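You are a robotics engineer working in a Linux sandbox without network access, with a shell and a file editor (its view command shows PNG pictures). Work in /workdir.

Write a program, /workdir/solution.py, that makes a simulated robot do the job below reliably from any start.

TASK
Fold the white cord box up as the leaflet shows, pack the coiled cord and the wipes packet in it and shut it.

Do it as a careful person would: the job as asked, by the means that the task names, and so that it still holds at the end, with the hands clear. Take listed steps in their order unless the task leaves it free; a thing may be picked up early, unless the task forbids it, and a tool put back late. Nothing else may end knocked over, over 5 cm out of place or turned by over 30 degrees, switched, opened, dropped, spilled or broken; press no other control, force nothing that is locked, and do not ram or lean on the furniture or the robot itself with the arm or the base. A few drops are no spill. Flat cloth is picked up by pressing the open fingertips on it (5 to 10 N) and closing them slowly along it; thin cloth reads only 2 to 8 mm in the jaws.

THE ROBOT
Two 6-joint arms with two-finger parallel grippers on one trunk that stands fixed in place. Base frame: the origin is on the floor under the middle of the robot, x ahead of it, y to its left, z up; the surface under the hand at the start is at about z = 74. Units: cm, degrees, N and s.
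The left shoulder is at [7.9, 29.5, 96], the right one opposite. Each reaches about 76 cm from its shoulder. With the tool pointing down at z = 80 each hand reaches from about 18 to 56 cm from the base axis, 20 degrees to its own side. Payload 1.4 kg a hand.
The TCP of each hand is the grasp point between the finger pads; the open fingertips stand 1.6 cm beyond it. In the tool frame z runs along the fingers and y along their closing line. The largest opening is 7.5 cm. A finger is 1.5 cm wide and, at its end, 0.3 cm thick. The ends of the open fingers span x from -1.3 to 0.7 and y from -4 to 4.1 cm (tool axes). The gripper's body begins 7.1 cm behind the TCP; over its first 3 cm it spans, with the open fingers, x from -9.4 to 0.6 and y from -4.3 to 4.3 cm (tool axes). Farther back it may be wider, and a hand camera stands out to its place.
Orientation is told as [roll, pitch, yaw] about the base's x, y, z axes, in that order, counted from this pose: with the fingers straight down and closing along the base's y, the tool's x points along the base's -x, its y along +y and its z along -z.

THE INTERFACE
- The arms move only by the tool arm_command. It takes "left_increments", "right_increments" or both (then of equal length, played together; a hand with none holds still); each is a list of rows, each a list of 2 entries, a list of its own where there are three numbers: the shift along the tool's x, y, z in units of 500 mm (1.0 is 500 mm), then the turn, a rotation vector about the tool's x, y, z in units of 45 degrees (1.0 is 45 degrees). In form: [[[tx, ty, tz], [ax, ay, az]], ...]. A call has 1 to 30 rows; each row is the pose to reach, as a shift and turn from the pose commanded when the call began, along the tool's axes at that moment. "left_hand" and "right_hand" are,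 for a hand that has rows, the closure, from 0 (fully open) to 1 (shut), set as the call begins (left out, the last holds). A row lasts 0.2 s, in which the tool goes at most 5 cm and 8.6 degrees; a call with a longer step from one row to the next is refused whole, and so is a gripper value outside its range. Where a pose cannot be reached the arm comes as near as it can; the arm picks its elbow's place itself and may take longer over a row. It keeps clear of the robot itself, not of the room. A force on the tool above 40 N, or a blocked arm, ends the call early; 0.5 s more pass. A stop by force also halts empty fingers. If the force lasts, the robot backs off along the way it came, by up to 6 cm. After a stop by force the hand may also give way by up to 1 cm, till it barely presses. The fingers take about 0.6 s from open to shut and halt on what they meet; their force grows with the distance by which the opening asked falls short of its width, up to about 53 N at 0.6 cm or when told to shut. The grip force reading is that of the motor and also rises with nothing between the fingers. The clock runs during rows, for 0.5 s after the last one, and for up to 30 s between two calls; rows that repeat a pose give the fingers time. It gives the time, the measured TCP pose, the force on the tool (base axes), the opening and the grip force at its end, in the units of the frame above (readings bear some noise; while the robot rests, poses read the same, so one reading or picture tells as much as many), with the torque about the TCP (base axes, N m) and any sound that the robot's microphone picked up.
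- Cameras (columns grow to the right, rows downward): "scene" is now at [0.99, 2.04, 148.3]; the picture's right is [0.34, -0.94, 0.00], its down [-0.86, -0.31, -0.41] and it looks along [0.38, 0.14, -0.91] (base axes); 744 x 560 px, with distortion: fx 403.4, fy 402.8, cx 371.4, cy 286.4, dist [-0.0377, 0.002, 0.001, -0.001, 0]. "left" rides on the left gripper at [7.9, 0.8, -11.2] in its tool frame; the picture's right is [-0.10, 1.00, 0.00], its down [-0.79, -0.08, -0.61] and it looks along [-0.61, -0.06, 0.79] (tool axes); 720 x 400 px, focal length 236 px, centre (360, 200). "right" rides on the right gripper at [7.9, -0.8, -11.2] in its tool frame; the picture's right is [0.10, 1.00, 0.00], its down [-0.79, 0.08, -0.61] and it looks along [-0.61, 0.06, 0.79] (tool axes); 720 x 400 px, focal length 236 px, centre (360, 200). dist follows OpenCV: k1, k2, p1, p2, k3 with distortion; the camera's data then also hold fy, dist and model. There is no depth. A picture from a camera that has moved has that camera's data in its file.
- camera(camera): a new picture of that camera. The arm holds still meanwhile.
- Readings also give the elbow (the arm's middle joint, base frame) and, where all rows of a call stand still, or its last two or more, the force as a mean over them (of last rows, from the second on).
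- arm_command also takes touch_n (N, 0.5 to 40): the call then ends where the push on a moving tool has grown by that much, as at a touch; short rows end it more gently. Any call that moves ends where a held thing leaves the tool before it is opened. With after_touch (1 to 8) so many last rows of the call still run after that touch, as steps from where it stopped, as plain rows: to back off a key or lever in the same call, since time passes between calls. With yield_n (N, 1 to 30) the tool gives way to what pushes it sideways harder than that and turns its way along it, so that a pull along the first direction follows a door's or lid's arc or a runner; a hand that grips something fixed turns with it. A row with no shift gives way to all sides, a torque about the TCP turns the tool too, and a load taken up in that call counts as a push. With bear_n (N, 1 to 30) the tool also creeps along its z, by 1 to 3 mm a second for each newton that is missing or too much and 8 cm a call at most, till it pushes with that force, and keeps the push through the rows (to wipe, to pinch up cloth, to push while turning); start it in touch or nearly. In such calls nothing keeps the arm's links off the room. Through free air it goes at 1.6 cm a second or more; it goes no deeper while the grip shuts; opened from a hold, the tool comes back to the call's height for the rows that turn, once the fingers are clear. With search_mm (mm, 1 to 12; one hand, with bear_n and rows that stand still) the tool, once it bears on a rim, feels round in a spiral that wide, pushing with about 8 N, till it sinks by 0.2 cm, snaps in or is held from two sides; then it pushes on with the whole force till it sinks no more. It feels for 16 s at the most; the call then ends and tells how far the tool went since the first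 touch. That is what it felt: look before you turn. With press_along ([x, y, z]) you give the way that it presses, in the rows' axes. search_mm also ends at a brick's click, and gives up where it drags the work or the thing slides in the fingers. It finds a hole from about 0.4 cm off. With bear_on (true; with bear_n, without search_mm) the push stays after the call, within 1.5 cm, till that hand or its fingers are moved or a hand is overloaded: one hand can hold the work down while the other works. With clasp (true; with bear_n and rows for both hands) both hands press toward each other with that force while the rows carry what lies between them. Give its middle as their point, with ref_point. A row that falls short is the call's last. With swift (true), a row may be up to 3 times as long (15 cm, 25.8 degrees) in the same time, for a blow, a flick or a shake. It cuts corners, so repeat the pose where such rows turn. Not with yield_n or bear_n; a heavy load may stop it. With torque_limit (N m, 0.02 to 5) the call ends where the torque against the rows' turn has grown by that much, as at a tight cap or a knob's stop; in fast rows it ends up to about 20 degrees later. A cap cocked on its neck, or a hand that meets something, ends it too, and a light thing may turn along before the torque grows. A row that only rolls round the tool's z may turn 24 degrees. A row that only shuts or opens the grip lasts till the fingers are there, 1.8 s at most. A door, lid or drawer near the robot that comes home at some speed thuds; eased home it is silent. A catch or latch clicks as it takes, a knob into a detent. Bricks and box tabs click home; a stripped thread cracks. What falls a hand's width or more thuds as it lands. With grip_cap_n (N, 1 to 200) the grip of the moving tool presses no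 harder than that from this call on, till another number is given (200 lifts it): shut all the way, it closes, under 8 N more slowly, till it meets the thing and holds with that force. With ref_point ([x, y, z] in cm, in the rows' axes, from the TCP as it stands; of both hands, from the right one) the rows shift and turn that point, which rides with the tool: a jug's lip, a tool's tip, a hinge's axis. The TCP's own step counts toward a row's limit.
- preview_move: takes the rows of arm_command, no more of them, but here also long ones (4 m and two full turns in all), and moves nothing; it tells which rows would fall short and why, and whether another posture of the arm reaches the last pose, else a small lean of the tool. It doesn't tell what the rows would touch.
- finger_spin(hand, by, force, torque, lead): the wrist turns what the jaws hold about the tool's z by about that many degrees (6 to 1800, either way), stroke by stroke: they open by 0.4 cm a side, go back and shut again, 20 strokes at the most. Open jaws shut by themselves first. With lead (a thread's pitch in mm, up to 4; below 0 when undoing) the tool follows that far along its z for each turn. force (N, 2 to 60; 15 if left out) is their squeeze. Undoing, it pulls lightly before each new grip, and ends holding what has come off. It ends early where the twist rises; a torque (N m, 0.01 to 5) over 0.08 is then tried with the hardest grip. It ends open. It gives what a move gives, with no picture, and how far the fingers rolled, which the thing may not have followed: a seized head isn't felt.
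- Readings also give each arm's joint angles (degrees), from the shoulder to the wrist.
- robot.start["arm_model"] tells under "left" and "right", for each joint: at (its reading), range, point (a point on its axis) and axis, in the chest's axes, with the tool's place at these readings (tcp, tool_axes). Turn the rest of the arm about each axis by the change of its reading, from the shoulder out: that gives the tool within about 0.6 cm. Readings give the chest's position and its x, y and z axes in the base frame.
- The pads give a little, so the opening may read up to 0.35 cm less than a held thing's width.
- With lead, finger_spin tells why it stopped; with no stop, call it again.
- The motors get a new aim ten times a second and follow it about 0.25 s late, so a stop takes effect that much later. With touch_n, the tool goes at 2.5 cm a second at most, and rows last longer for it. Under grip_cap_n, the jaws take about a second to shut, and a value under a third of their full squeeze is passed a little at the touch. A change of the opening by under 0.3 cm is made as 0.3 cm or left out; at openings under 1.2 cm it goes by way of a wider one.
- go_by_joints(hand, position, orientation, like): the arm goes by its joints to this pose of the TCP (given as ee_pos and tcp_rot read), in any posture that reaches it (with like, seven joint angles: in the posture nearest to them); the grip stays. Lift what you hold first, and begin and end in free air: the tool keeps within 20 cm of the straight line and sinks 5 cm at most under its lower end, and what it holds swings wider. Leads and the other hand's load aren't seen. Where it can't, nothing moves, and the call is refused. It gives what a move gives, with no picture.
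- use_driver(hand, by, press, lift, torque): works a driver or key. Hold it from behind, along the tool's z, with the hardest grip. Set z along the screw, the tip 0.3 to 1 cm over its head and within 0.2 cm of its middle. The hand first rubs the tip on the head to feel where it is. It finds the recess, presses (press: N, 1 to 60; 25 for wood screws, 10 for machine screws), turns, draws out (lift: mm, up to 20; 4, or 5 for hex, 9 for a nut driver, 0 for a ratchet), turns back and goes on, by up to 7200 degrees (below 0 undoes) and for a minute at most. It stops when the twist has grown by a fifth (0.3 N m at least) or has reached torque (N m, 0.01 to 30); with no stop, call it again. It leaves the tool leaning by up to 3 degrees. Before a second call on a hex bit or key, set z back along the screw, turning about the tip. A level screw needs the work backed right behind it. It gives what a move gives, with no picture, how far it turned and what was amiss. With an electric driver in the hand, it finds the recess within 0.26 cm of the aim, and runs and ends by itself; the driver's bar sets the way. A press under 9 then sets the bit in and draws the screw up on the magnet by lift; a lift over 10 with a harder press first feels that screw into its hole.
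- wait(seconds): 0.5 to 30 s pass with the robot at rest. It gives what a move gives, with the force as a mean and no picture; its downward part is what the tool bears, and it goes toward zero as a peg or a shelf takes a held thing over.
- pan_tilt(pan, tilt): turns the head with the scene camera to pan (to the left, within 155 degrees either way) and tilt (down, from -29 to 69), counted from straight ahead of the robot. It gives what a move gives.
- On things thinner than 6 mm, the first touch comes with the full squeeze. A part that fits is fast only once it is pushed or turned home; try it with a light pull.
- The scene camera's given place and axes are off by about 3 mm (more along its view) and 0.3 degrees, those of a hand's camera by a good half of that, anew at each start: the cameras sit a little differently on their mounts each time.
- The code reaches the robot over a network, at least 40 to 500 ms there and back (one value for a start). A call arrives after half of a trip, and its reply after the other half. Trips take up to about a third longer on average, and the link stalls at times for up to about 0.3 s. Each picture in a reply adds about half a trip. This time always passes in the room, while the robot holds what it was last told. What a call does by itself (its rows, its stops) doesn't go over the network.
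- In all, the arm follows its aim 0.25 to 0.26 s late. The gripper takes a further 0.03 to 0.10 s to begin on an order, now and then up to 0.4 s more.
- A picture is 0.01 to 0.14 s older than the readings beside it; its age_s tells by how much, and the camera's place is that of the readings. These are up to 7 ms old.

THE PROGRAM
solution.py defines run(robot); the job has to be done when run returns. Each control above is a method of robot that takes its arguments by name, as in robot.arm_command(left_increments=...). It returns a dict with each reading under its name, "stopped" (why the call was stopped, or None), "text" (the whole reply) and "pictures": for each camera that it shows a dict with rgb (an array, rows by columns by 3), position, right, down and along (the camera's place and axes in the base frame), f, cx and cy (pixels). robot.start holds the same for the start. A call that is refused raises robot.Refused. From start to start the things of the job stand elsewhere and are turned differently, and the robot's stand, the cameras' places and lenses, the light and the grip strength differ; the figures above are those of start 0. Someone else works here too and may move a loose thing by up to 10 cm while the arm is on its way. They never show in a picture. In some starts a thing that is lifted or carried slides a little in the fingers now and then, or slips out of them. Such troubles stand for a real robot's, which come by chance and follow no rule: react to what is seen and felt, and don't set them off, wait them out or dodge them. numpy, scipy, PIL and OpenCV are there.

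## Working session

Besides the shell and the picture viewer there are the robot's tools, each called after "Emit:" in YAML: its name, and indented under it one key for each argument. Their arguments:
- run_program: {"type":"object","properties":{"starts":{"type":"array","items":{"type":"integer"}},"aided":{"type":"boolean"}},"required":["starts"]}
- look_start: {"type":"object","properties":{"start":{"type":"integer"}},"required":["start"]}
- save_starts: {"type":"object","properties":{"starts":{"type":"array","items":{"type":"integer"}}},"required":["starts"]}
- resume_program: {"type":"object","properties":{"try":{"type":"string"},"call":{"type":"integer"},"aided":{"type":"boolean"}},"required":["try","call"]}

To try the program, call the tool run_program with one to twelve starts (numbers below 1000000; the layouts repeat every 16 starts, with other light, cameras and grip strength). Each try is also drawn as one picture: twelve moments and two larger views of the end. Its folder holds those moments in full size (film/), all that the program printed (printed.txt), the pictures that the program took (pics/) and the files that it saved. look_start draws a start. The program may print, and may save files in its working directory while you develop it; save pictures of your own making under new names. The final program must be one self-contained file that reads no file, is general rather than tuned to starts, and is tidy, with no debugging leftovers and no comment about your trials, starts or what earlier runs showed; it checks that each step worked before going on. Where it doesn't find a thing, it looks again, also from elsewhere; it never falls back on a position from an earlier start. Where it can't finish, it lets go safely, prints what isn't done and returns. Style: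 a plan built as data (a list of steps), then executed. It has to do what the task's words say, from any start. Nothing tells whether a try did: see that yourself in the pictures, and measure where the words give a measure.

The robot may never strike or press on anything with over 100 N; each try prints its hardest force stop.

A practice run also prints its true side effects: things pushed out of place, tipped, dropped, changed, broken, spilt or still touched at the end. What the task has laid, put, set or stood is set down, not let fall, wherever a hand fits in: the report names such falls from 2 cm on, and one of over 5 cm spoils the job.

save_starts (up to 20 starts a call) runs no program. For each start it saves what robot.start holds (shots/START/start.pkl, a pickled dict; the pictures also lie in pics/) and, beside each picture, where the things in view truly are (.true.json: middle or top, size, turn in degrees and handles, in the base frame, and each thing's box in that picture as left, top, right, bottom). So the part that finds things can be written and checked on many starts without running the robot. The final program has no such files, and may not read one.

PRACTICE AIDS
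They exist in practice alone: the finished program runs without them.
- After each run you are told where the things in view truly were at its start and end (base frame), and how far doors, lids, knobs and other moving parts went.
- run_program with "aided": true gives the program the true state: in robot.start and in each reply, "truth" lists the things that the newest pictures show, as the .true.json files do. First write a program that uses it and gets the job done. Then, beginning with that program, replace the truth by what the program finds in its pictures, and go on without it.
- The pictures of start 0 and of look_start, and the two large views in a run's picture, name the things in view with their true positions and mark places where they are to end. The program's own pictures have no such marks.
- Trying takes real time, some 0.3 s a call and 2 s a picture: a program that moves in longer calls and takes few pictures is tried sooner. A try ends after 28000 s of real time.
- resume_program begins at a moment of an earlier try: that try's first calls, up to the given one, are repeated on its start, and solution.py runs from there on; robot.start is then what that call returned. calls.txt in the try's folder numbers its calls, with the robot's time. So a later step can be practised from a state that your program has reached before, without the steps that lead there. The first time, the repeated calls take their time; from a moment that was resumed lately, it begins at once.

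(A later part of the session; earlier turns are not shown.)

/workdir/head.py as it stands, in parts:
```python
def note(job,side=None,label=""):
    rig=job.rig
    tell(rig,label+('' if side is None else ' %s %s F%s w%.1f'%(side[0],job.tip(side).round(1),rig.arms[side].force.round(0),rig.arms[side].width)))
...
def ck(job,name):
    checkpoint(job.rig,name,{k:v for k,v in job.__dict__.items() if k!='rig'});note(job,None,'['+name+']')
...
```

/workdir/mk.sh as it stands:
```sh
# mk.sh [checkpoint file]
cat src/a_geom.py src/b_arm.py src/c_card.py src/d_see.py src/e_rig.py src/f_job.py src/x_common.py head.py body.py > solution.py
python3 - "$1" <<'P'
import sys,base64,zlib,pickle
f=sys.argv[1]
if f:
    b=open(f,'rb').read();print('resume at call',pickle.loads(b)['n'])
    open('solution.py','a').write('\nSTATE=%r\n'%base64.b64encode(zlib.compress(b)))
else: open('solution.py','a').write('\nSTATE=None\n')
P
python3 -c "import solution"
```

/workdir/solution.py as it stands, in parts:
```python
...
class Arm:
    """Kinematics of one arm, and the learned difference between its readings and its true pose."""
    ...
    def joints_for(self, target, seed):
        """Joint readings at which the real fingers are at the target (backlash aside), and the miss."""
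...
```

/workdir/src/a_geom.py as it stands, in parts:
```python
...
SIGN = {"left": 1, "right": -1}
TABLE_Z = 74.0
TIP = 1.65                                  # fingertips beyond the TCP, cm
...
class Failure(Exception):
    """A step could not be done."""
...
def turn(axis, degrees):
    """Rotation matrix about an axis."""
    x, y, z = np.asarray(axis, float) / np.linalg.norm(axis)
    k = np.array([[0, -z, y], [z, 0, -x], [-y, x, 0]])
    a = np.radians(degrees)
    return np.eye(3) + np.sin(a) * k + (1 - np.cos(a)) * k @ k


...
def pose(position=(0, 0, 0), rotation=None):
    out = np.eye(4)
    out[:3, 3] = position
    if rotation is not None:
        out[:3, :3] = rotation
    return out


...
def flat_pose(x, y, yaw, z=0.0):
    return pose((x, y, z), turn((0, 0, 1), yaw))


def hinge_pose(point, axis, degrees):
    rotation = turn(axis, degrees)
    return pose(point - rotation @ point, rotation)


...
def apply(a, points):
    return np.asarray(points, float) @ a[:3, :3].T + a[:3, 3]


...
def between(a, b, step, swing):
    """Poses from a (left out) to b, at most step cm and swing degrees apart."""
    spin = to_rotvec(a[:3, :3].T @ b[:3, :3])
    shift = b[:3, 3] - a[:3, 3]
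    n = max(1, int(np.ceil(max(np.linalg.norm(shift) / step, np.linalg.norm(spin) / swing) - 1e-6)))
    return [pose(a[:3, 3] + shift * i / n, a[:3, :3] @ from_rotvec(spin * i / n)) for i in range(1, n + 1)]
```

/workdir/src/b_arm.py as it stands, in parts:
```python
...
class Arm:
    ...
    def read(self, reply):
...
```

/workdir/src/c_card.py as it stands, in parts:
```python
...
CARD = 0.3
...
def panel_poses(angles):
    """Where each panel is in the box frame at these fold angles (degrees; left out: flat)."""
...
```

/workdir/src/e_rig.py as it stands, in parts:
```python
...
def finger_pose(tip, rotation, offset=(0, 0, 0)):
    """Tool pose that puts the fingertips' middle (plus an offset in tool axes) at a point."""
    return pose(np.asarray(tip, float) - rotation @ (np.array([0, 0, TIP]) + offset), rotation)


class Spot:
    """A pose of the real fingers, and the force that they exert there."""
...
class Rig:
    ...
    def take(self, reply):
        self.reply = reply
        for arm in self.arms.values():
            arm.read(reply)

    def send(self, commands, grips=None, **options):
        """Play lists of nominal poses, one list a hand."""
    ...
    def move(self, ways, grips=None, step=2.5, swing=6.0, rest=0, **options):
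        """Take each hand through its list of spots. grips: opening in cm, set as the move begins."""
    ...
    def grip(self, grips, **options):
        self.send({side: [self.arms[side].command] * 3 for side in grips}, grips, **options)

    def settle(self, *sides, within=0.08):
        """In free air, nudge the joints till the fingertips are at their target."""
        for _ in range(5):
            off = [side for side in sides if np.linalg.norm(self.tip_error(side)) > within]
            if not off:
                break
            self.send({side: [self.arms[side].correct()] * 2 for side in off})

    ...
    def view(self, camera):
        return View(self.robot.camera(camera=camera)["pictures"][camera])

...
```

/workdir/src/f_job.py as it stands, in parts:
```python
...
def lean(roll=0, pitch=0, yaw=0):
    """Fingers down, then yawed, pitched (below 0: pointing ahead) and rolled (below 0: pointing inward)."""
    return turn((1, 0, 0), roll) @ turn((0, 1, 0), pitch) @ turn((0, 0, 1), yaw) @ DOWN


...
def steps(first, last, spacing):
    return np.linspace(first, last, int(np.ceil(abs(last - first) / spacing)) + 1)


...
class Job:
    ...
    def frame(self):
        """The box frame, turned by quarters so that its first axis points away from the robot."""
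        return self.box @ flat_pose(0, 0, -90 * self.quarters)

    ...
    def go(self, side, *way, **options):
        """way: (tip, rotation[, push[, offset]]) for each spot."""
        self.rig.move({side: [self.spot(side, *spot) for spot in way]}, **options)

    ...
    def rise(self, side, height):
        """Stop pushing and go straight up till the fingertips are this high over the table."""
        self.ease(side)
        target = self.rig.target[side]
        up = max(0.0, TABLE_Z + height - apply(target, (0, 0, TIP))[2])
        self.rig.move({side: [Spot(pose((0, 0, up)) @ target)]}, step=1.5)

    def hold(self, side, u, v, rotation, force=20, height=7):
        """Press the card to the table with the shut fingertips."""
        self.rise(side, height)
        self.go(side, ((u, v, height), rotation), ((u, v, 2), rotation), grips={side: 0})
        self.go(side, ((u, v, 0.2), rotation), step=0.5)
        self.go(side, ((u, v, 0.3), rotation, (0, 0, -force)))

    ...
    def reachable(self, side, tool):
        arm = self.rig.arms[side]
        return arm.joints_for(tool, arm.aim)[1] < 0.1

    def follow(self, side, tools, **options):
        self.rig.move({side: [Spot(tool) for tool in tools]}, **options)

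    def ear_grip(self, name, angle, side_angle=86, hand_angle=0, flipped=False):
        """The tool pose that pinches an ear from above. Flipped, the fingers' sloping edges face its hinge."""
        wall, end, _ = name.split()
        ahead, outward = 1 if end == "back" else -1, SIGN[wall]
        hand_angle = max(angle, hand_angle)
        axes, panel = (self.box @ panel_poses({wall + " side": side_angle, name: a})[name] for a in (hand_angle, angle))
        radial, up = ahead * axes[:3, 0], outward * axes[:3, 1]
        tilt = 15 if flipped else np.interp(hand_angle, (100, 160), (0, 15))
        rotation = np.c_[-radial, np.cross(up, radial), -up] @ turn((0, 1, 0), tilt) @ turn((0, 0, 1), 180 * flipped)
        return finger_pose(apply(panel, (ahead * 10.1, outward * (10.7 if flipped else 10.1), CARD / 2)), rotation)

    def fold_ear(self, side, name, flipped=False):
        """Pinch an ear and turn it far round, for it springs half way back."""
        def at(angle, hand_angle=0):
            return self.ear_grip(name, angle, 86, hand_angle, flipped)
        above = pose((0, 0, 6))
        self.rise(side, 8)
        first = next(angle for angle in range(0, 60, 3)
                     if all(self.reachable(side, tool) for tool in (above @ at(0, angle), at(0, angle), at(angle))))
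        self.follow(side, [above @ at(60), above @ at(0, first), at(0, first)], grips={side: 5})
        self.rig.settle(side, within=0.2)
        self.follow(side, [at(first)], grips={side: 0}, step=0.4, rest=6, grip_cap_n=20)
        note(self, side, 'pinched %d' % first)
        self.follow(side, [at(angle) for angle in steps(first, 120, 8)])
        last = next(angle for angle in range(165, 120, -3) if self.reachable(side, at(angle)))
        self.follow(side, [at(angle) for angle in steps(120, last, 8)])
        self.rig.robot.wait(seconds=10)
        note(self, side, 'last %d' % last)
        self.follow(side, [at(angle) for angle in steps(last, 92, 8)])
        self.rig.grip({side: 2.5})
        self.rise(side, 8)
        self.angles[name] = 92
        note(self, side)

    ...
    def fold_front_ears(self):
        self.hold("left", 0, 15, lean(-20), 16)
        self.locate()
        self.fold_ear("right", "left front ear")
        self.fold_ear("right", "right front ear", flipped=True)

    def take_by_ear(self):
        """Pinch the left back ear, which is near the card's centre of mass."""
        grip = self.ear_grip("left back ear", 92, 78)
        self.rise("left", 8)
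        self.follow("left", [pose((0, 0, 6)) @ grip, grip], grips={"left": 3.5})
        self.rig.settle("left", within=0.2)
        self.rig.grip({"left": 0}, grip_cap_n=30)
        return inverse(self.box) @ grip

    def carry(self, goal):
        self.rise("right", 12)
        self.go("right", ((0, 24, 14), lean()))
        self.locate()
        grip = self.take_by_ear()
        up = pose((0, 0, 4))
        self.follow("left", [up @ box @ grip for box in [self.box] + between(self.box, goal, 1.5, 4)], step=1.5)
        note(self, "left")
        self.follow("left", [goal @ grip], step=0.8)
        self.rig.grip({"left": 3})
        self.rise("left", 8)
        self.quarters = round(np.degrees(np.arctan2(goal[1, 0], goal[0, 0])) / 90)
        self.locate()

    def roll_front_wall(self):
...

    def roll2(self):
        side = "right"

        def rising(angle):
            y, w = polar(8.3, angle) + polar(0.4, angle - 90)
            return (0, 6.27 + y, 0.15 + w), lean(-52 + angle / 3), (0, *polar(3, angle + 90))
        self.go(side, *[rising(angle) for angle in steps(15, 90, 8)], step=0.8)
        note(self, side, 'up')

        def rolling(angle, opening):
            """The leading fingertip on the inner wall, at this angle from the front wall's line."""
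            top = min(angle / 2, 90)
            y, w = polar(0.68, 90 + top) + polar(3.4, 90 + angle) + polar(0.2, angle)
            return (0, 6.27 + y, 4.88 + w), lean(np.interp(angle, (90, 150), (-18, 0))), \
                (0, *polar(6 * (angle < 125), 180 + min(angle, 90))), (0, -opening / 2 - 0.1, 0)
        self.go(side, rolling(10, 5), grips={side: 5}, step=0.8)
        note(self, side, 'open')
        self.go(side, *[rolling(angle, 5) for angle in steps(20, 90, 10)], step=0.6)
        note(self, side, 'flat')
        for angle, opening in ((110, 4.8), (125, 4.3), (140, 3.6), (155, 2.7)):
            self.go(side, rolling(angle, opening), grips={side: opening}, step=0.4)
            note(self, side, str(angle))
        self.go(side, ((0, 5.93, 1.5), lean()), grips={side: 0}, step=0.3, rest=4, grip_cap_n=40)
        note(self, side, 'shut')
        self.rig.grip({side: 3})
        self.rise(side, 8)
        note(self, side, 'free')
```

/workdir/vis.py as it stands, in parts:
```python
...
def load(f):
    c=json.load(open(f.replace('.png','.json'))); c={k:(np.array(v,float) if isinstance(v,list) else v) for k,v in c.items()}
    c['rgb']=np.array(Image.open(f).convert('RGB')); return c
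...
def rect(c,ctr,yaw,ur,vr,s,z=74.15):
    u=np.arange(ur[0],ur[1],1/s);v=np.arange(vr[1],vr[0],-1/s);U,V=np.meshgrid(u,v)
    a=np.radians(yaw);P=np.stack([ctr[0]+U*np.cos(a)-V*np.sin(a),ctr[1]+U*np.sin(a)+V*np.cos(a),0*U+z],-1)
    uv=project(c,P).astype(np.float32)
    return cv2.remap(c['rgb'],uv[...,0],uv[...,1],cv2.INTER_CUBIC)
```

Emit:
resume_program:
  try: "032_start4"
  call: 115
  aided: true

```text
start 4: the program crashed; ended at 346 s after 72 calls; force stops 0; side effects: cord box lid is still touched; picture: runs/035_start4/film.png
truly, at the start (base frame, cm): white cord box middle [37.6, 4.7, 74.1], turned -91.0 degrees; coiled cord middle [48.0, 26.0, 74.8], turned 103.0 degrees; white cord box inside top [37.8, 4.7, 74.3], turned -91.0 degrees; wipes packet middle [33.4, -21.0, 74.8], turned 142.0 degrees; white cord box right front ear middle [28.6, -6.0, 74.1], turned to -0.0 degrees (shut 90.0, open 0.0); white cord box right side middle [37.5, -6.1, 74.1], turned to -0.0 degrees (shut 90.0, open 0.0); white cord box right back ear middle [46.0, -6.1, 74.1], turned to 0.0 degrees (shut 90.0, open 0.0); white cord box front wall middle [29.0, 4.8, 74.1], turned to -0.0 degrees (shut 90.0, open 0.0); white cord box left front ear middle [28.9, 15.5, 74.1], turned to -0.0 degrees (shut 90.0, open 0.0); white cord box wall top middle [26.3, 4.8, 74.1], turned to -0.0 degrees (shut 90.0, open 0.0); white cord box inner wall middle [23.6, 4.8, 74.1], turned to 0.0 degrees (shut 90.0, open 0.0); white cord box left side middle [37.7, 15.5, 74.1], turned to -0.0 degrees (shut 90.0, open 0.0); white cord box back wall middle [46.2, 4.6, 74.1], turned to -0.0 degrees (shut 90.0, open 0.0); white cord box right lid wing middle [54.5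, -5.2, 74.1], turned to 0.0 degrees (shut 90.0, open 0.0); white cord box left back ear middle [46.3, 15.3, 74.1], turned to 0.0 degrees (shut 90.0, open 0.0); white cord box lid middle [54.3, 4.5, 74.1], turned to -0.0 degrees (shut 90.0, open 0.0)
truly, at the end (base frame, cm): white cord box middle [25.4, 0.7, 74.2], turned -78.0 degrees; coiled cord middle [48.0, 26.0, 74.8], turned 103.0 degrees; white cord box inside top [25.6, 0.7, 74.3], turned -78.0 degrees; wipes packet middle [33.5, -21.0, 74.8], turned 142.0 degrees; white cord box lid middle [41.8, 4.2, 74.1], turned to 0.2 degrees (shut 90.0, open 0.0); white cord box back wall middle [33.8, 2.5, 74.2], turned to -0.1 degrees (shut 90.0, open 0.0); white cord box lid flap middle [49.2, 5.9, 74.1], turned to 0.1 degrees (shut 90.0, open 0.0); white cord box left lid wing middle [40.0, 13.7, 74.2], turned to 1.1 degrees (shut 90.0, open 0.0); white cord box left back ear middle [31.6, 9.1, 76.7], turned to 44.3 degrees (shut 90.0, open 0.0); white cord box right lid wing middle [44.1, -5.2, 74.2], turned to 0.9 degrees (shut 90.0, open 0.0); white cord box right back ear middle [32.5, -4.4, 77.1], turned to 92.5 degrees (shut 90.0, open 0.0); white cord box left side middle [23.6, 9.2, 76.5], turned to 82.0 degrees (shut 90.0, open 0.0); white cord box right side middle [27.3, -8.1, 76.5], turned to 75.0 degrees (shut 90.0, open 0.0); white cord box right front ear middle [18.7, -10.1, 76.4], turned to -0.7 degrees (shut 90.0, open 0.0); white cord box front wall middle [17.0, -1.2, 74.1], turned to -1.1 degrees (shut 90.0, open 0.0); orange patch cord middle [34.3, -41.0, 74.2]
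truly, parts that move: white cord box right front ear turns from 90 (shut) to 0 (open) degrees: -0 at the start, -0.8 to -0 on the way, -0.7 at the end; white cord box right side turns from 90 (shut) to 0 (open) degrees: -0 at the start, -0 to 90.9 on the way, 75 at the end; white cord box right back ear turns from 90 (shut) to 0 (open) degrees: 0 at the start, -0.7 to 164.7 on the way, 92.5 at the end; white cord box front wall turns from 90 (shut) to 0 (open) degrees: -0 at the start, -6.8 to 2.3 on the way, -1.1 at the end; white cord box left front ear turns from 90 (shut) to 0 (open) degrees: -0 at the start, -1.4 to -0 on the way, -1.3 at the end; white cord box wall top turns from 90 (shut) to 0 (open) degrees: -0 at the start, -1.1 to 8.7 on the way, -1.1 at the end; white cord box inner wall turns from 90 (shut) to 0 (open) degrees: 0 at the start, -1 to 0 on the way, -1 at the end; white cord box left side turns from 90 (shut) to 0 (open) degrees: -0 at the start, -0 to 92.8 on the way, 82 at the end
pinched 0 r [10.2  8.5  1.8] F[ 5.  3. -2.] w2.2 | Ls80.8 Rs82.8 Rf-0.8 Lb-0.8 Rb-0.7 Lw1.2 Rw0.7 | 32.5 1.3 74.2 y-3.5 t0
last 165 r [2.3 7.7 2.3] F[ 3.  4. -1.] w0.2 | Ls80.8 Rs86.6 Rf-0.7 Lb-0.8 Rb163.9 F1.3 B-3.7 D2.7 Lw1.2 Rw0.6 | 32.5 1.3 74.3 y-3.5 t1
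 r [6.  4.3 7.9] F[-1. -1. -3.] w2.4 | Ls80.8 Rs75.0 Rf-0.7 Lb-0.8 Rb92.6 F1.1 Lw1.2 Rw0.6 | 32.5 1.3 74.2 y-3.5 t0
pinched 0 l [9.8 8.5 1.6] F[ 6. -3.  2.] w0.2 | Ls85.6 Rs75.0 Lf-0.7 Lb-0.7 Rb92.6 F1.0 Lw1.2 Rw0.6 | 32.5 1.3 74.2 y-3.5 t0
last 165 l [2.9 7.5 2.2] F[ 5. -5. -4.] w0.2 | Ls83.7 Rs75.0 Lf-0.7 Lb161.5 Rb92.6 F2.0 B-7.4 D5.4 Lw1.1 Rw0.6 | 32.5 1.3 74.4 y-3.5 t2
 l [6.1 4.4 7.7] F[ 1.  0. -3.] w2.4 | Ls73.4 Rs75.0 Lf-0.7 Lb92.0 Rb92.6 F1.1 Lw1.1 Rw0.9 | 32.4 1.2 74.2 y-3.3 t0
[be] | Ls73.4 Rs75.0 Lf-0.7 Lb92.0 Rb92.6 F1.1 Lw1.1 Rw0.9 | 32.4 1.2 74.2 y-3.3 t0
 l [-1.7  8.8  7.6] F[10. -0.  1.] w0.2 | Ls87.5 Rs75.0 Lf-1.4 Lb17.1 Rb92.5 F2.3 T8.7 B-1.1 Lw1.1 Rw0.9 | 24.6 1.0 76.8 y14.5 t23
[turned] | Ls82.0 Rs75.0 Lf-1.3 Rf-0.7 Lb44.2 Rb92.5 F-1.1 Lw1.1 Rw0.9 | 25.4 0.7 74.2 y12.4 t0
Traceback (most recent call last):
  File "solution.py", line 824, in run
    try: exp(job)
         ~~~^^^^^
  File "solution.py", line 841, in exp
    job.fold_front_ears();ck(job,'fe')
    ~~~~~~~~~~~~~~~~~~~^^
  File "solution.py", line 675, in fold_front_ears
    self.fold_ear("right", "left front ear")
    ~~~~~~~~~~~~~^^^^^^^^^^^^^^^^^^^^^^^^^^^
  File "solution.py", line 650, in fold_ear
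    first = next(angle for angle in range(0, 60, 3)
StopIteration
```

```bash
cd /workdir; python3 - <<'P'
s=open('src/f_job.py').read()
s=s.replace("grips={side: 0}, step=0.4, rest=6, grip_cap_n=20)","grips={side: 0}, step=0.4, rest=3, grip_cap_n=200)")
s=s.replace('''        self.rig.grip({"left": 0}, grip_cap_n=30)
''','''        self.rig.grip({"left": 0}, grip_cap_n=200)
        note(self, "left", "took")
''')
s=s.replace('''        self.follow("left", [up @ box @ grip for box in [self.box] + between(self.box, goal, 1.5, 4)], step=1.5)
''','''        self.follow("left", [up @ self.box @ grip], step=1.0)
        note(self, "left")
        self.follow("left", [up @ box @ grip for box in between(self.box, goal, 1.5, 4)], step=1.5)
''')
s=s.replace(", grip_cap_n=40)",")")
open('src/f_job.py','w').write(s)
s=open('src/e_rig.py').read()
s=s.replace('''        self.send({side: [self.arms[side].command] * 3 for side in grips}, grips, **options)
''','''        """Open or shut the fingers, and wait till they have come to rest."""
        for _ in range(6):
            before = {side: self.arms[side].width for side in grips}
            self.send({side: [self.arms[side].command] * 3 for side in grips}, grips, **options)
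            widths = {side: self.arms[side].width for side in grips}
            if all(abs(widths[side] - grips[side]) < 0.35 or abs(widths[side] - before[side]) < 0.05 for side in grips):
                break
''')
open('src/e_rig.py','w').write(s)
P
cat > body.py <<'P'
def exp(job):
    job.carry(flat_pose(33,4,90,TABLE_Z));ck(job,'turned')
    job.fold_front_ears();ck(job,'fe')
    job.roll_front_wall();ck(job,'under')
    job.roll2();ck(job,'fw')
P
sh mk.sh runs/035_start4/ck_be.pkl
```

```text
resume at call 157
```

Emit:
resume_program:
  try: "035_start4"
  call: 157
  aided: true

```text
start 4: the program crashed; ended at 343 s after 29 calls; force stops 0; side effects: cord box lid is still touched; picture: runs/036_start4/film.png
truly, at the start (base frame, cm): white cord box middle [37.6, 4.7, 74.1], turned -91.0 degrees; coiled cord middle [48.0, 26.0, 74.8], turned 103.0 degrees; white cord box inside top [37.8, 4.7, 74.3], turned -91.0 degrees; wipes packet middle [33.4, -21.0, 74.8], turned 142.0 degrees; white cord box right front ear middle [28.6, -6.0, 74.1], turned to -0.0 degrees (shut 90.0, open 0.0); white cord box right side middle [37.5, -6.1, 74.1], turned to -0.0 degrees (shut 90.0, open 0.0); white cord box right back ear middle [46.0, -6.1, 74.1], turned to 0.0 degrees (shut 90.0, open 0.0); white cord box front wall middle [29.0, 4.8, 74.1], turned to -0.0 degrees (shut 90.0, open 0.0); white cord box left front ear middle [28.9, 15.5, 74.1], turned to -0.0 degrees (shut 90.0, open 0.0); white cord box wall top middle [26.3, 4.8, 74.1], turned to -0.0 degrees (shut 90.0, open 0.0); white cord box inner wall middle [23.6, 4.8, 74.1], turned to 0.0 degrees (shut 90.0, open 0.0); white cord box left side middle [37.7, 15.5, 74.1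], turned to -0.0 degrees (shut 90.0, open 0.0); white cord box back wall middle [46.2, 4.6, 74.1], turned to -0.0 degrees (shut 90.0, open 0.0); white cord box right lid wing middle [54.5, -5.2, 74.1], turned to 0.0 degrees (shut 90.0, open 0.0); white cord box left back ear middle [46.3, 15.3, 74.1], turned to 0.0 degrees (shut 90.0, open 0.0); white cord box lid middle [54.3, 4.5, 74.1], turned to -0.0 degrees (shut 90.0, open 0.0)
truly, at the end (base frame, cm): white cord box middle [25.5, 0.6, 74.2], turned -76.0 degrees; coiled cord middle [48.0, 26.0, 74.8], turned 103.0 degrees; white cord box inside top [25.7, 0.7, 74.3], turned -76.0 degrees; wipes packet middle [33.5, -21.0, 74.8], turned 142.0 degrees; white cord box lid middle [41.8, 4.5, 74.1], turned to 0.1 degrees (shut 90.0, open 0.0); white cord box back wall middle [33.9, 2.6, 74.1], turned to -0.0 degrees (shut 90.0, open 0.0); white cord box lid flap middle [49.2, 6.3, 74.2], turned to 0.8 degrees (shut 90.0, open 0.0); white cord box left lid wing middle [39.8, 14.0, 74.2], turned to 1.1 degrees (shut 90.0, open 0.0); white cord box left back ear middle [31.5, 9.1, 76.7], turned to 44.8 degrees (shut 90.0, open 0.0); white cord box right lid wing middle [44.3, -4.8, 74.2], turned to 0.9 degrees (shut 90.0, open 0.0); white cord box right back ear middle [32.7, -4.3, 77.1], turned to 92.5 degrees (shut 90.0, open 0.0); white cord box left side middle [23.5, 9.1, 76.5], turned to 82.0 degrees (shut 90.0, open 0.0); white cord box right side middle [27.7, -8.1, 76.5], turned to 75.0 degrees (shut 90.0, open 0.0); white cord box right front ear middle [19.1, -10.2, 76.4], turned to -0.7 degrees (shut 90.0, open 0.0); white cord box front wall middle [17.2, -1.4, 74.1], turned to -0.8 degrees (shut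 90.0, open 0.0); orange patch cord middle [34.3, -41.0, 74.2]
truly, parts that move: white cord box right front ear turns from 90 (shut) to 0 (open) degrees: -0 at the start, -0.8 to -0 on the way, -0.7 at the end; white cord box right side turns from 90 (shut) to 0 (open) degrees: -0 at the start, -0 to 90.9 on the way, 75 at the end; white cord box right back ear turns from 90 (shut) to 0 (open) degrees: 0 at the start, -0.7 to 164.7 on the way, 92.5 at the end; white cord box front wall turns from 90 (shut) to 0 (open) degrees: -0 at the start, -7.2 to 2.3 on the way, -0.8 at the end; white cord box left front ear turns from 90 (shut) to 0 (open) degrees: -0 at the start, -1.3 to -0 on the way, -1.3 at the end; white cord box wall top turns from 90 (shut) to 0 (open) degrees: -0 at the start, -0.9 to 8.8 on the way, -0.9 at the end; white cord box inner wall turns from 90 (shut) to 0 (open) degrees: 0 at the start, -0.8 to 0 on the way, -0.8 at the end; white cord box left side turns from 90 (shut) to 0 (open) degrees: -0 at the start, -0 to 92.6 on the way, 82 at the end
took l [5.9 4.7 2.7] F[ 3. -2.  0.] w0.2 | Ls73.5 Rs75.0 Lf-0.7 Lb91.9 Rb92.6 F0.9 Lw1.1 Rw0.9 | 32.3 1.3 74.2 y-3.1 t0
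 l [6.  4.7 6.5] F[-1.  0. -3.] w0.2 | Ls62.0 Rs75.0 Lf-0.7 Lb90.4 Rb92.5 F0.9 Lw1.1 Rw0.9 | 32.2 1.5 76.2 y-4.1 t11
 l [-1.8  8.8  7.5] F[8. 0. 0.] w0.2 | Ls87.3 Rs75.0 Lf-1.3 Lb17.4 Rb92.5 F2.3 T8.8 B-1.1 Lw1.1 Rw0.9 | 24.7 0.9 76.9 y15.2 t23
[turned] | Ls82.0 Rs75.0 Lf-1.3 Rf-0.7 Lb44.7 Rb92.5 F-0.8 Lw1.1 Rw0.9 P0.8 | 25.5 0.6 74.2 y13.6 t0
Traceback (most recent call last):
  File "solution.py", line 833, in run
    try: exp(job)
         ~~~^^^^^
  File "solution.py", line 848, in exp
    job.fold_front_ears();ck(job,'fe')
    ~~~~~~~~~~~~~~~~~~~^^
  File "solution.py", line 681, in fold_front_ears
    self.fold_ear("right", "left front ear")
    ~~~~~~~~~~~~~^^^^^^^^^^^^^^^^^^^^^^^^^^^
  File "solution.py", line 656, in fold_ear
    first = next(angle for angle in range(0, 60, 3)
StopIteration
```

```bash
cd /workdir; python3 - <<'P'
s=open('src/f_job.py').read()
i=s.index('    def take_by_ear(self');j=s.index('    def roll2(')
s=s[:i]+'''    def take_by_side(self, side, wall, u, flipped=False):
        """Pinch a standing side wall from above; gives the tool's pose in the box frame."""
        panel = panel_poses({wall + " side": 80})[wall + " side"]
        along, up = panel[:3, 0], SIGN[wall] * panel[:3, 1]
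        rotation = np.c_[-along, np.cross(up, along), -up] @ turn((0, 0, 1), 180 * flipped)
        grip = finger_pose(apply(panel, (u, SIGN[wall] * 10.4, CARD / 2)), rotation)
        self.rise(side, 8)
        self.follow(side, [pose((0, 0, 6)) @ self.box @ grip, self.box @ grip], grips={side: 3.5})
        self.rig.settle(side, within=0.2)
        self.rig.grip({side: 0}, grip_cap_n=200)
        note(self, side, "took")
        return grip

    def slide_box(self, goal):
        self.rise("left", 12)
        self.go("left", ((0, 24, 14), lean()))
        self.locate()
        grip = self.take_by_side("right", "right", -2.5)
        self.follow("right", [pose((0, 0, 0.4)) @ box @ grip for box in [self.box] + between(self.box, goal, 1.5, 4)], step=1.5)
        note(self, "right")
        self.follow("right", [goal @ grip], step=0.8)
        self.rig.grip({"right": 3})
        self.rise("right", 8)
        self.quarters = round(np.degrees(np.arctan2(goal[1, 0], goal[0, 0])) / 90)
        self.locate()

    def roll_front_wall(self):
        side = "right"
        self.rise(side, 8)
        self.go(side, ((2, 19, 8), lean(-30)), ((2, 19, 2.5), lean(-52)), grips={side: 0})
        self.rise("left", 8)
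        self.locate()
        grip = self.take_by_side("left", "right", 2.0, flipped=True)
        tilts = [self.box @ hinge_pose(np.array([0, 8.42, 0]), (1, 0, 0), -angle) @ grip for angle in steps(0, 16, 4)]
        self.follow("left", tilts)
        note(self, side, 'lifted')
        self.go(side, ((2, 17, 1.0), lean(-52)), ((2, 14, 1.0), lean(-52)), step=1.0)
        note(self, side, 'under')
        self.follow("left", tilts[:0:-1])
        self.rig.grip({"left": 3})
        self.hold("left", -1.5, 1.5, lean(-25), height=8)
        self.locate()
        note(self, side, 'held')

'''+s[j:]
open('src/f_job.py','w').write(s)
P
sed -i 's/job.carry(/job.slide_box(/' body.py
sh mk.sh runs/035_start4/ck_be.pkl
```

```text
resume at call 157
```

Emit:
resume_program:
  try: "035_start4"
  call: 157
  aided: true

```text
start 4: the program ran to its end; ended at 330 s after 15 calls; force stops 0; side effects: none; picture: runs/037_start4/film.png
truly, at the start (base frame, cm): white cord box middle [37.6, 4.7, 74.1], turned -91.0 degrees; coiled cord middle [48.0, 26.0, 74.8], turned 103.0 degrees; white cord box inside top [37.8, 4.7, 74.3], turned -91.0 degrees; wipes packet middle [33.4, -21.0, 74.8], turned 142.0 degrees; white cord box right front ear middle [28.6, -6.0, 74.1], turned to -0.0 degrees (shut 90.0, open 0.0); white cord box right side middle [37.5, -6.1, 74.1], turned to -0.0 degrees (shut 90.0, open 0.0); white cord box right back ear middle [46.0, -6.1, 74.1], turned to 0.0 degrees (shut 90.0, open 0.0); white cord box front wall middle [29.0, 4.8, 74.1], turned to -0.0 degrees (shut 90.0, open 0.0); white cord box left front ear middle [28.9, 15.5, 74.1], turned to -0.0 degrees (shut 90.0, open 0.0); white cord box wall top middle [26.3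, 4.8, 74.1], turned to -0.0 degrees (shut 90.0, open 0.0); white cord box inner wall middle [23.6, 4.8, 74.1], turned to 0.0 degrees (shut 90.0, open 0.0); white cord box left side middle [37.7, 15.5, 74.1], turned to -0.0 degrees (shut 90.0, open 0.0); white cord box back wall middle [46.2, 4.6, 74.1], turned to -0.0 degrees (shut 90.0, open 0.0); white cord box right lid wing middle [54.5, -5.2, 74.1], turned to 0.0 degrees (shut 90.0, open 0.0); white cord box left back ear middle [46.3, 15.3, 74.1], turned to 0.0 degrees (shut 90.0, open 0.0); white cord box lid middle [54.3, 4.5, 74.1], turned to -0.0 degrees (shut 90.0, open 0.0)
truly, at the end (base frame, cm): white cord box middle [32.7, 3.7, 74.2], turned 0.0 degrees; coiled cord middle [44.8, 33.2, 74.8], turned 79.0 degrees; white cord box inside top [32.7, 3.9, 74.3], turned 0.0 degrees; wipes packet middle [33.5, -21.0, 74.8], turned 142.0 degrees; white cord box right side middle [41.4, 3.7, 76.5], turned to 81.0 degrees (shut 90.0, open 0.0); white cord box right front ear middle [41.5, -5.1, 76.5], turned to -0.7 degrees (shut 90.0, open 0.0); white cord box right back ear middle [38.8, 9.5, 76.9], turned to 92.5 degrees (shut 90.0, open 0.0); white cord box front wall middle [32.7, -4.9, 74.2], turned to 0.8 degrees (shut 90.0, open 0.0); white cord box wall top middle [32.6, -7.6, 74.2], turned to -0.0 degrees (shut 90.0, open 0.0); white cord box back wall middle [32.7, 12.4, 74.1], turned to -0.0 degrees (shut 90.0, open 0.0); white cord box inner wall middle [32.6, -10.2, 74.3], turned to -0.0 degrees (shut 90.0, open 0.0); white cord box lid flap middle [32.7, 28.1, 74.2], turned to 0.1 degrees (shut 90.0, open 0.0); white cord box lid middle [32.7, 20.5, 74.1], turned to 0.0 degrees (shut 90.0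, open 0.0); white cord box left back ear middle [26.1, 9.6, 77.2], turned to 92.0 degrees (shut 90.0, open 0.0); white cord box left side middle [23.6, 3.8, 76.4], turned to 73.4 degrees (shut 90.0, open 0.0); white cord box right lid wing middle [42.3, 20.8, 74.2], turned to 0.9 degrees (shut 90.0, open 0.0)
truly, parts that move: white cord box right front ear turns from 90 (shut) to 0 (open) degrees: -0 at the start, -0.7 to -0 on the way, -0.7 at the end; white cord box right side turns from 90 (shut) to 0 (open) degrees: -0 at the start, -0 to 81 on the way, 81 at the end; white cord box right back ear turns from 90 (shut) to 0 (open) degrees: 0 at the start, 0 to 92.6 on the way, 92.5 at the end; white cord box front wall turns from 90 (shut) to 0 (open) degrees: -0 at the start, -0 to 1.1 on the way, 0.8 at the end; white cord box left front ear turns from 90 (shut) to 0 (open) degrees: -0 at the start, -0.7 to -0 on the way, -0.7 at the end; white cord box wall top turns from 90 (shut) to 0 (open) degrees: -0 at the start, -0 to -0 on the way, -0 at the end; white cord box inner wall turns from 90 (shut) to 0 (open) degrees: 0 at the start, 0 to 0 on the way, -0 at the end; white cord box left side turns from 90 (shut) to 0 (open) degrees: -0 at the start, -0 to 73.4 on the way, 73.4 at the end
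took r [-2.5  8.7  2.2] F[5. 3. 1.] w0.2 | Ls73.4 Rs80.0 Lf-0.7 Rf-0.7 Lb92.0 Rb92.5 F0.9 Rw0.9 | 32.4 1.3 74.2 y-3.5 t0
 r [ 9.8 -1.1  2.8] F[-10. -10.   1.] w0.2 | Ls73.4 Rs80.8 Rf-0.7 Lb92.0 Rb92.5 F0.8 Rw0.9 | 32.7 3.8 74.2 y89.0 t0
FAIL the right arm cannot reach [42.1  1.5 82.1]
 | Ls73.4 Rs81.0 Rf-0.7 Lb92.0 Rb92.5 F0.8 Rw0.9 | 32.7 3.7 74.2 y89.8 t0
```

```bash
cd /workdir; cat > reach.py <<'P'
import pickle,sys
from solution import *
st=pickle.load(open('shots/4/start.pkl','rb'))
arm=Arm('left',st)
print(arm.limits.T, arm.points)
def ok(tip,R,seed=None):
    q,m=arm.joints_for(finger_pose(tip,R),arm.q if seed is None else seed);return m<0.1,q
if __name__=='__main__':
  for pitch in (10,0,-10,-20,-30):
    row=[]
    for z in (75,78,82,86,90,95,100):
        good=[x for x in np.arange(14,75,0.5) if ok((x,30,z),lean(0,pitch))[0]]
        row.append('%d:%.0f-%.1f'%(z,good[0]-arm.points[0][0],good[-1]-arm.points[0][0]))
    print(pitch,row)
P
python3 reach.py
```

```text
[[-148.  -88.    2.  -88.    2. -118.]
 [ 173.  118.  175.   88.  178.  118.]] [[  5.98  29.98  91.9 ]
 [  7.79  29.12  95.99]
 [ 10.29  27.94 122.24]
 [ 33.06  17.2  123.83]
 [ 36.67  15.5  116.45]
 [ 33.09  17.13 112.9 ]]Traceback (most recent call last):
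  File "/workdir/reach.py", line 13, in <module>
    row.append('%d:%.0f-%.1f'%(z,good[0]-arm.points[0][0],good[-1]-arm.points[0][0]))
                                 ~~~~^^^
IndexError: list index out of range
```

```bash
cd /workdir; sed -i "s/row.append('%d:%.0f-%.1f'%(z,good\[0\]-arm.points\[0\]\[0\],good\[-1\]-arm.points\[0\]\[0\]))/row.append('%d:%.0f-%.1f'%(z,good[0]-arm.points[0][0],good[-1]-arm.points[0][0]) if good else '-')/" reach.py; python3 reach.py | tail -5
```

```text
10 ['75:8-44.5', '78:8-43.5', '82:8-42.5', '86:8-40.0', '90:8-36.5', '95:8-29.5', '-']
0 ['75:8-49.0', '78:8-48.5', '82:8-47.5', '86:8-46.0', '90:8-43.5', '95:8-39.0', '100:16-29.0']
-10 ['75:11-53.5', '78:8-53.0', '82:8-52.5', '86:8-51.0', '90:8-49.5', '95:8-46.0', '100:11-40.5']
-20 ['75:15-58.0', '78:13-57.5', '82:8-57.0', '86:8-56.0', '90:8-54.5', '95:8-52.0', '100:9-48.5']
-30 ['75:20-62.5', '78:19-62.0', '82:9-61.5', '86:8-60.5', '90:8-59.0', '95:8-57.0', '100:8-54.0']
```

```bash
cd /workdir; python3 - <<'P'
import json
t=json.load(open('shots/4/pics/000_scene.true.json'))
t=t if isinstance(t,list) else t.get('things',t)
for x in t:
    if 'box' not in x['name'] or 'inside' in x['name'] or x['name']=='white cord box': print(x)
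P
ls shots/4/pics; cat mos.py; cat vis.py
```

```text
{'name': 'white cord box', 'centre': [37.6, 4.7, 74.1], 'size': [16.8, 12.5, 0.3], 'yaw': -91.0, 'tilt': 0, 'foot_top_z': [74.0, 74.3], 'box': [340, 271, 424, 333]}
{'name': 'coiled cord', 'centre': [48.0, 26.0, 74.8], 'size': [9.2, 9.2, 1.6], 'yaw': 103.0, 'tilt': 0, 'foot_top_z': [74.0, 75.6], 'box': [282, 236, 320, 265]}
{'name': 'white cord box inside', 'top': [37.8, 4.7, 74.3], 'size': [14.1, 8.8], 'yaw': -91.0}
{'name': 'wipes packet', 'centre': [33.4, -21.0, 74.8], 'size': [7.0, 4.2, 1.7], 'yaw': 142.0, 'tilt': 0, 'foot_top_z': [74.0, 75.7], 'box': [482, 316, 520, 354]}
000_left.json
000_left.png
000_left.true.json
000_right.json
000_right.png
000_right.true.json
000_scene.json
000_scene.png
000_scene.true.json
import sys,glob
from PIL import Image,ImageDraw
# usage: mos.py cols scale files...
cols=int(sys.argv[1]);sc=float(sys.argv[2]);F=sys.argv[3:]
ims=[]
for f in F:
    im=Image.open(f).convert('RGB')
    if im.size==(720,400): im=im.rotate(180)
    im=im.resize((int(im.width*sc),int(im.height*sc)),Image.LANCZOS); ImageDraw.Draw(im).text((3,3),f.split('/')[-1],fill=(255,255,0)); ims.append(im)
w=max(i.width for i in ims);rows=[ims[k:k+cols] for k in range(0,len(ims),cols)]
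H=sum(max(i.height for i in r) for r in rows)
out=Image.new('RGB',(w*cols,H));y=0
for r in rows:
    for k,i in enumerate(r): out.paste(i,(k*w,y))
    y+=max(i.height for i in r)
out.save('/workdir/v/a.png')
import numpy as np,cv2,json
from PIL import Image
def load(f):
    c=json.load(open(f.replace('.png','.json'))); c={k:(np.array(v,float) if isinstance(v,list) else v) for k,v in c.items()}
    c['rgb']=np.array(Image.open(f).convert('RGB')); return c
def project(c,P):
    d=np.asarray(P,float)-c['position']; x=d@c['right'];y=d@c['down'];z=d@c['along']
    x=x/z;y=y/z
    if 'dist' in c:
        k1,k2,p1,p2,k3=c['dist'];r=x*x+y*y;g=1+k1*r+k2*r*r+k3*r**3
        x,y=x*g+2*p1*x*y+p2*(r+2*x*x),y*g+p1*(r+2*y*y)+2*p2*x*y
    return np.stack([c['cx']+c['f']*x,c['cy']+c.get('fy',c['f'])*y],-1)
def ray(c,uv):
    uv=np.asarray(uv,float); x=(uv[...,0]-c['cx'])/c['f'];y=(uv[...,1]-c['cy'])/c.get('fy',c['f'])
    if 'dist' in c:
        k1,k2,p1,p2,k3=c['dist'];x0,y0=x,y
        for _ in range(8):
            r=x*x+y*y;g=1+k1*r+k2*r*r+k3*r**3
            x,y=(x0-2*p1*x*y-p2*(r+2*x*x))/g,(y0-p1*(r+2*y*y)-2*p2*x*y)/g
    return x[...,None]*c['right']+y[...,None]*c['down']+c['along']
def onplane(c,uv,z):
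    d=ray(c,uv); return c['position']+d*((z-c['position'][2])/d[...,2])[...,None]
def rect(c,ctr,yaw,ur,vr,s,z=74.15):
    u=np.arange(ur[0],ur[1],1/s);v=np.arange(vr[1],vr[0],-1/s);U,V=np.meshgrid(u,v)
    a=np.radians(yaw);P=np.stack([ctr[0]+U*np.cos(a)-V*np.sin(a),ctr[1]+U*np.sin(a)+V*np.cos(a),0*U+z],-1)
    uv=project(c,P).astype(np.float32)
    return cv2.remap(c['rgb'],uv[...,0],uv[...,1],cv2.INTER_CUBIC)
```

```bash
cd /workdir; python3 - <<'P'
from vis import *
from PIL import ImageDraw
ims=[]
for k in range(16):
    c=load('shots/%d/pics/000_scene.png'%k)
    s=3.0
    im=rect(c,(0,0),0,(5,85),(-48,60),s,74.0)  # cols: x, rows: y desc
    im=Image.fromarray(np.ascontiguousarray(np.rot90(im)))
    d=ImageDraw.Draw(im)
    for y in (-40,-20,0,20,40): d.line([((60-y)*s,0),((60-y)*s,6)],fill=(255,0,0));d.line([((60-y)*s,234),((60-y)*s,240)],fill=(255,0,0))
    for x in (20,40,60): d.line([(0,(85-x)*s),(6,(85-x)*s)],fill=(255,0,0))
    d.text((8,8),str(k),fill=(255,255,0));ims.append(im)
W,H=ims[0].size;o=Image.new('RGB',(4*W,4*H))
for k,i in enumerate(ims): o.paste(i,(k%4*W,k//4*H))
o.save('v/a.png');print(o.size)
P
```

```text
(1296, 960)
```

View /workdir/v/a.png

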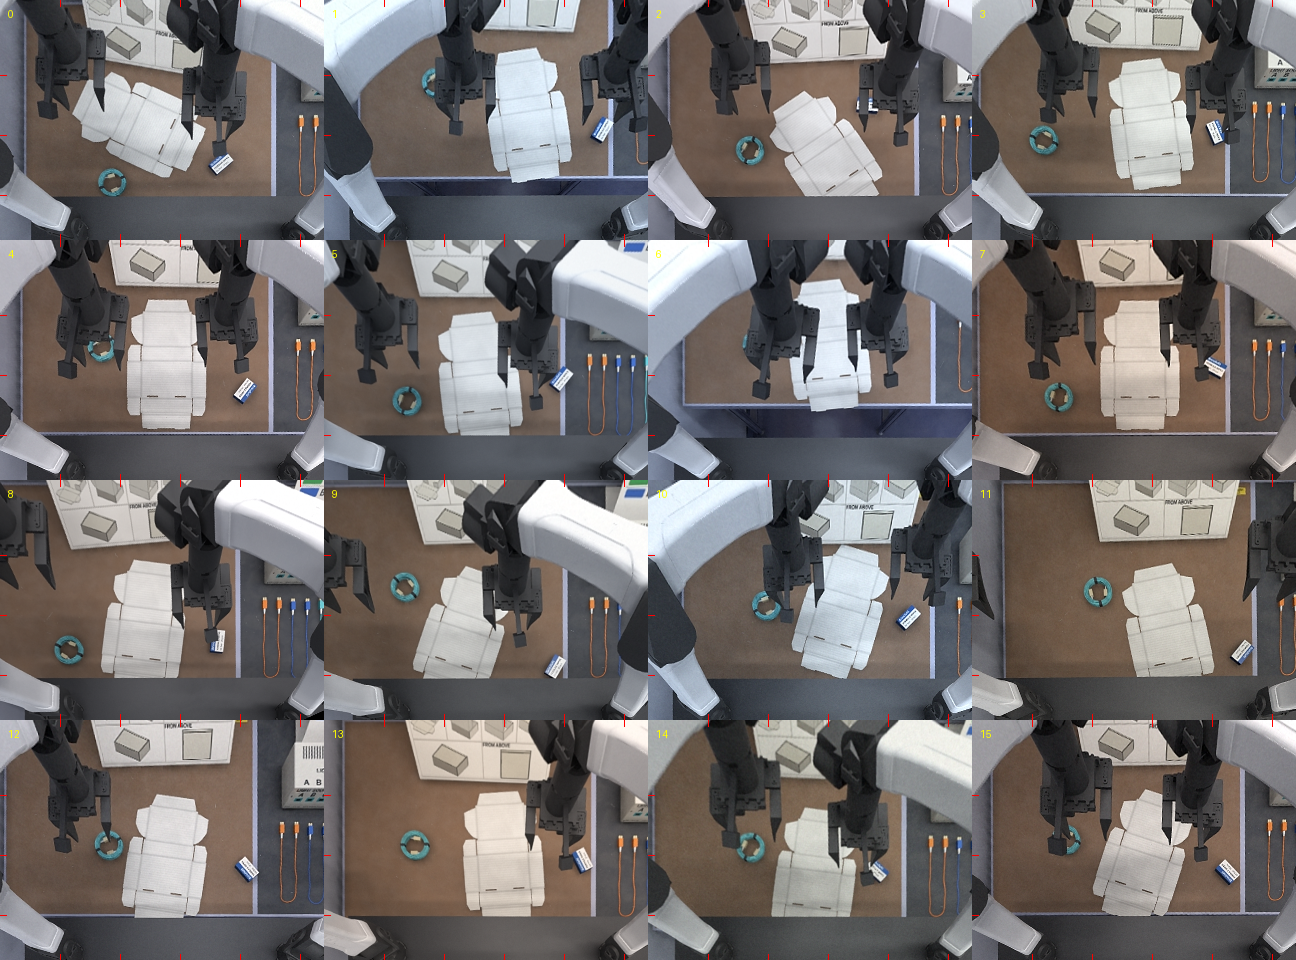

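```bash
cd /workdir; python3 - <<'P'
s=open('src/f_job.py').read()
s=s.replace('''        self.rig.move({side: [Spot(pose((0, 0, up)) @ target)]}, step=1.5)
''','''        self.follow(side, [self.within_reach(side, pose((0, 0, up)) @ target)], step=1.5)

    def within_reach(self, side, tool):
        """The pose, leant about the fingertips toward the shoulder as far as it takes to reach it."""
        tip = apply(tool, (0, 0, TIP))
        axis = np.cross(tip - self.rig.arms[side].points[0], (0, 0, 1))
        for angle in range(0, 40, 2):
            leant = hinge_pose(tip, axis, angle) @ tool
            if self.reachable(side, leant):
                return leant
        raise Failure("the %s arm cannot reach %s" % (side, np.round(tip)))

    def reach_down(self, side, tool, opening, height=6):
        """Come down on a pose from above, with the fingers open."""
        self.rise(side, 8)
        self.follow(side, [self.within_reach(side, pose((0, 0, height)) @ tool), tool], grips={side: opening})
        self.rig.settle(side, within=0.2)
''')
s=s.replace('''    def take_by_side(self, side, wall, u, flipped=False):''','''    def take_by_side(self, side, wall, u, flipped=False):''')
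s=s.replace('''        rotation = np.c_[-along, np.cross(up, along), -up] @ turn((0, 0, 1), 180 * flipped)
''','''        rotation = np.c_[-along, np.cross(up, along), -up] @ turn((0, 0, 1), 180 * flipped) @ turn((0, 1, 0), -15)
''')
s=s.replace('''        self.rise(side, 8)
        self.follow(side, [pose((0, 0, 6)) @ self.box @ grip, self.box @ grip], grips={side: 3.5})
        self.rig.settle(side, within=0.2)
''','''        self.reach_down(side, self.box @ grip, 3.5)
''')
s=s.replace('panel_poses({wall + " side": 80})','panel_poses({wall + " side": 86})')
s=s.replace('self.take_by_side("right", "right", -2.5)','self.take_by_side("right", "right", 0)')
s=s.replace("tilt = 15 if flipped else","tilt = 5 if flipped else")
s+='''
    def take_thing(self, side, tool, opening):
        self.reach_down(side, tool, opening)
        self.rig.grip({side: 0}, grip_cap_n=12)
        note(self, side, "took")
        self.rise(side, 8)

    def put_thing(self, side, tool, opening):
        self.follow(side, [self.within_reach(side, pose((0, 0, 7)) @ tool)])
        self.follow(side, [tool], step=1.0)
        self.rig.grip({side: opening})
        self.rise(side, 8)
'''
open('src/f_job.py','w').write(s)
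P
cat >> head.py <<'P'
def thing(job,name):
    job.rig.view('scene');job.rig.take(job.rig.robot.wait(seconds=0.5))
    t=[t for t in job.rig.reply['truth'] if t['name']==name][0];print(name,t['centre'],t['yaw'],t['tilt']);return t
P
cat > body.py <<'P'
def exp(job):
    t=thing(job,'wipes packet');yaw=(t['yaw']+70)%180-70
    job.take_thing('right',finger_pose((*t['centre'][:2],74.4),lean(0,0,yaw)),6.5)
    job.put_thing('right',finger_pose((52,-22,74.4),lean()),6.5)
    t=thing(job,'coiled cord')
    job.take_thing('left',finger_pose((t['centre'][0],t['centre'][1]+3.8,74.3),lean()),4)
    job.put_thing('left',finger_pose((48,46,74.3),lean()),4)
    thing(job,'wipes packet');thing(job,'coiled cord');ck(job,'parked')
    job.slide_box(flat_pose(33,-1,90,TABLE_Z));ck(job,'turned')
    job.fold_front_ears();ck(job,'fe')
    job.roll_front_wall();ck(job,'under')
    job.roll2();ck(job,'fw')
P
sh mk.sh runs/035_start4/ck_be.pkl
```

```text
resume at call 157
```

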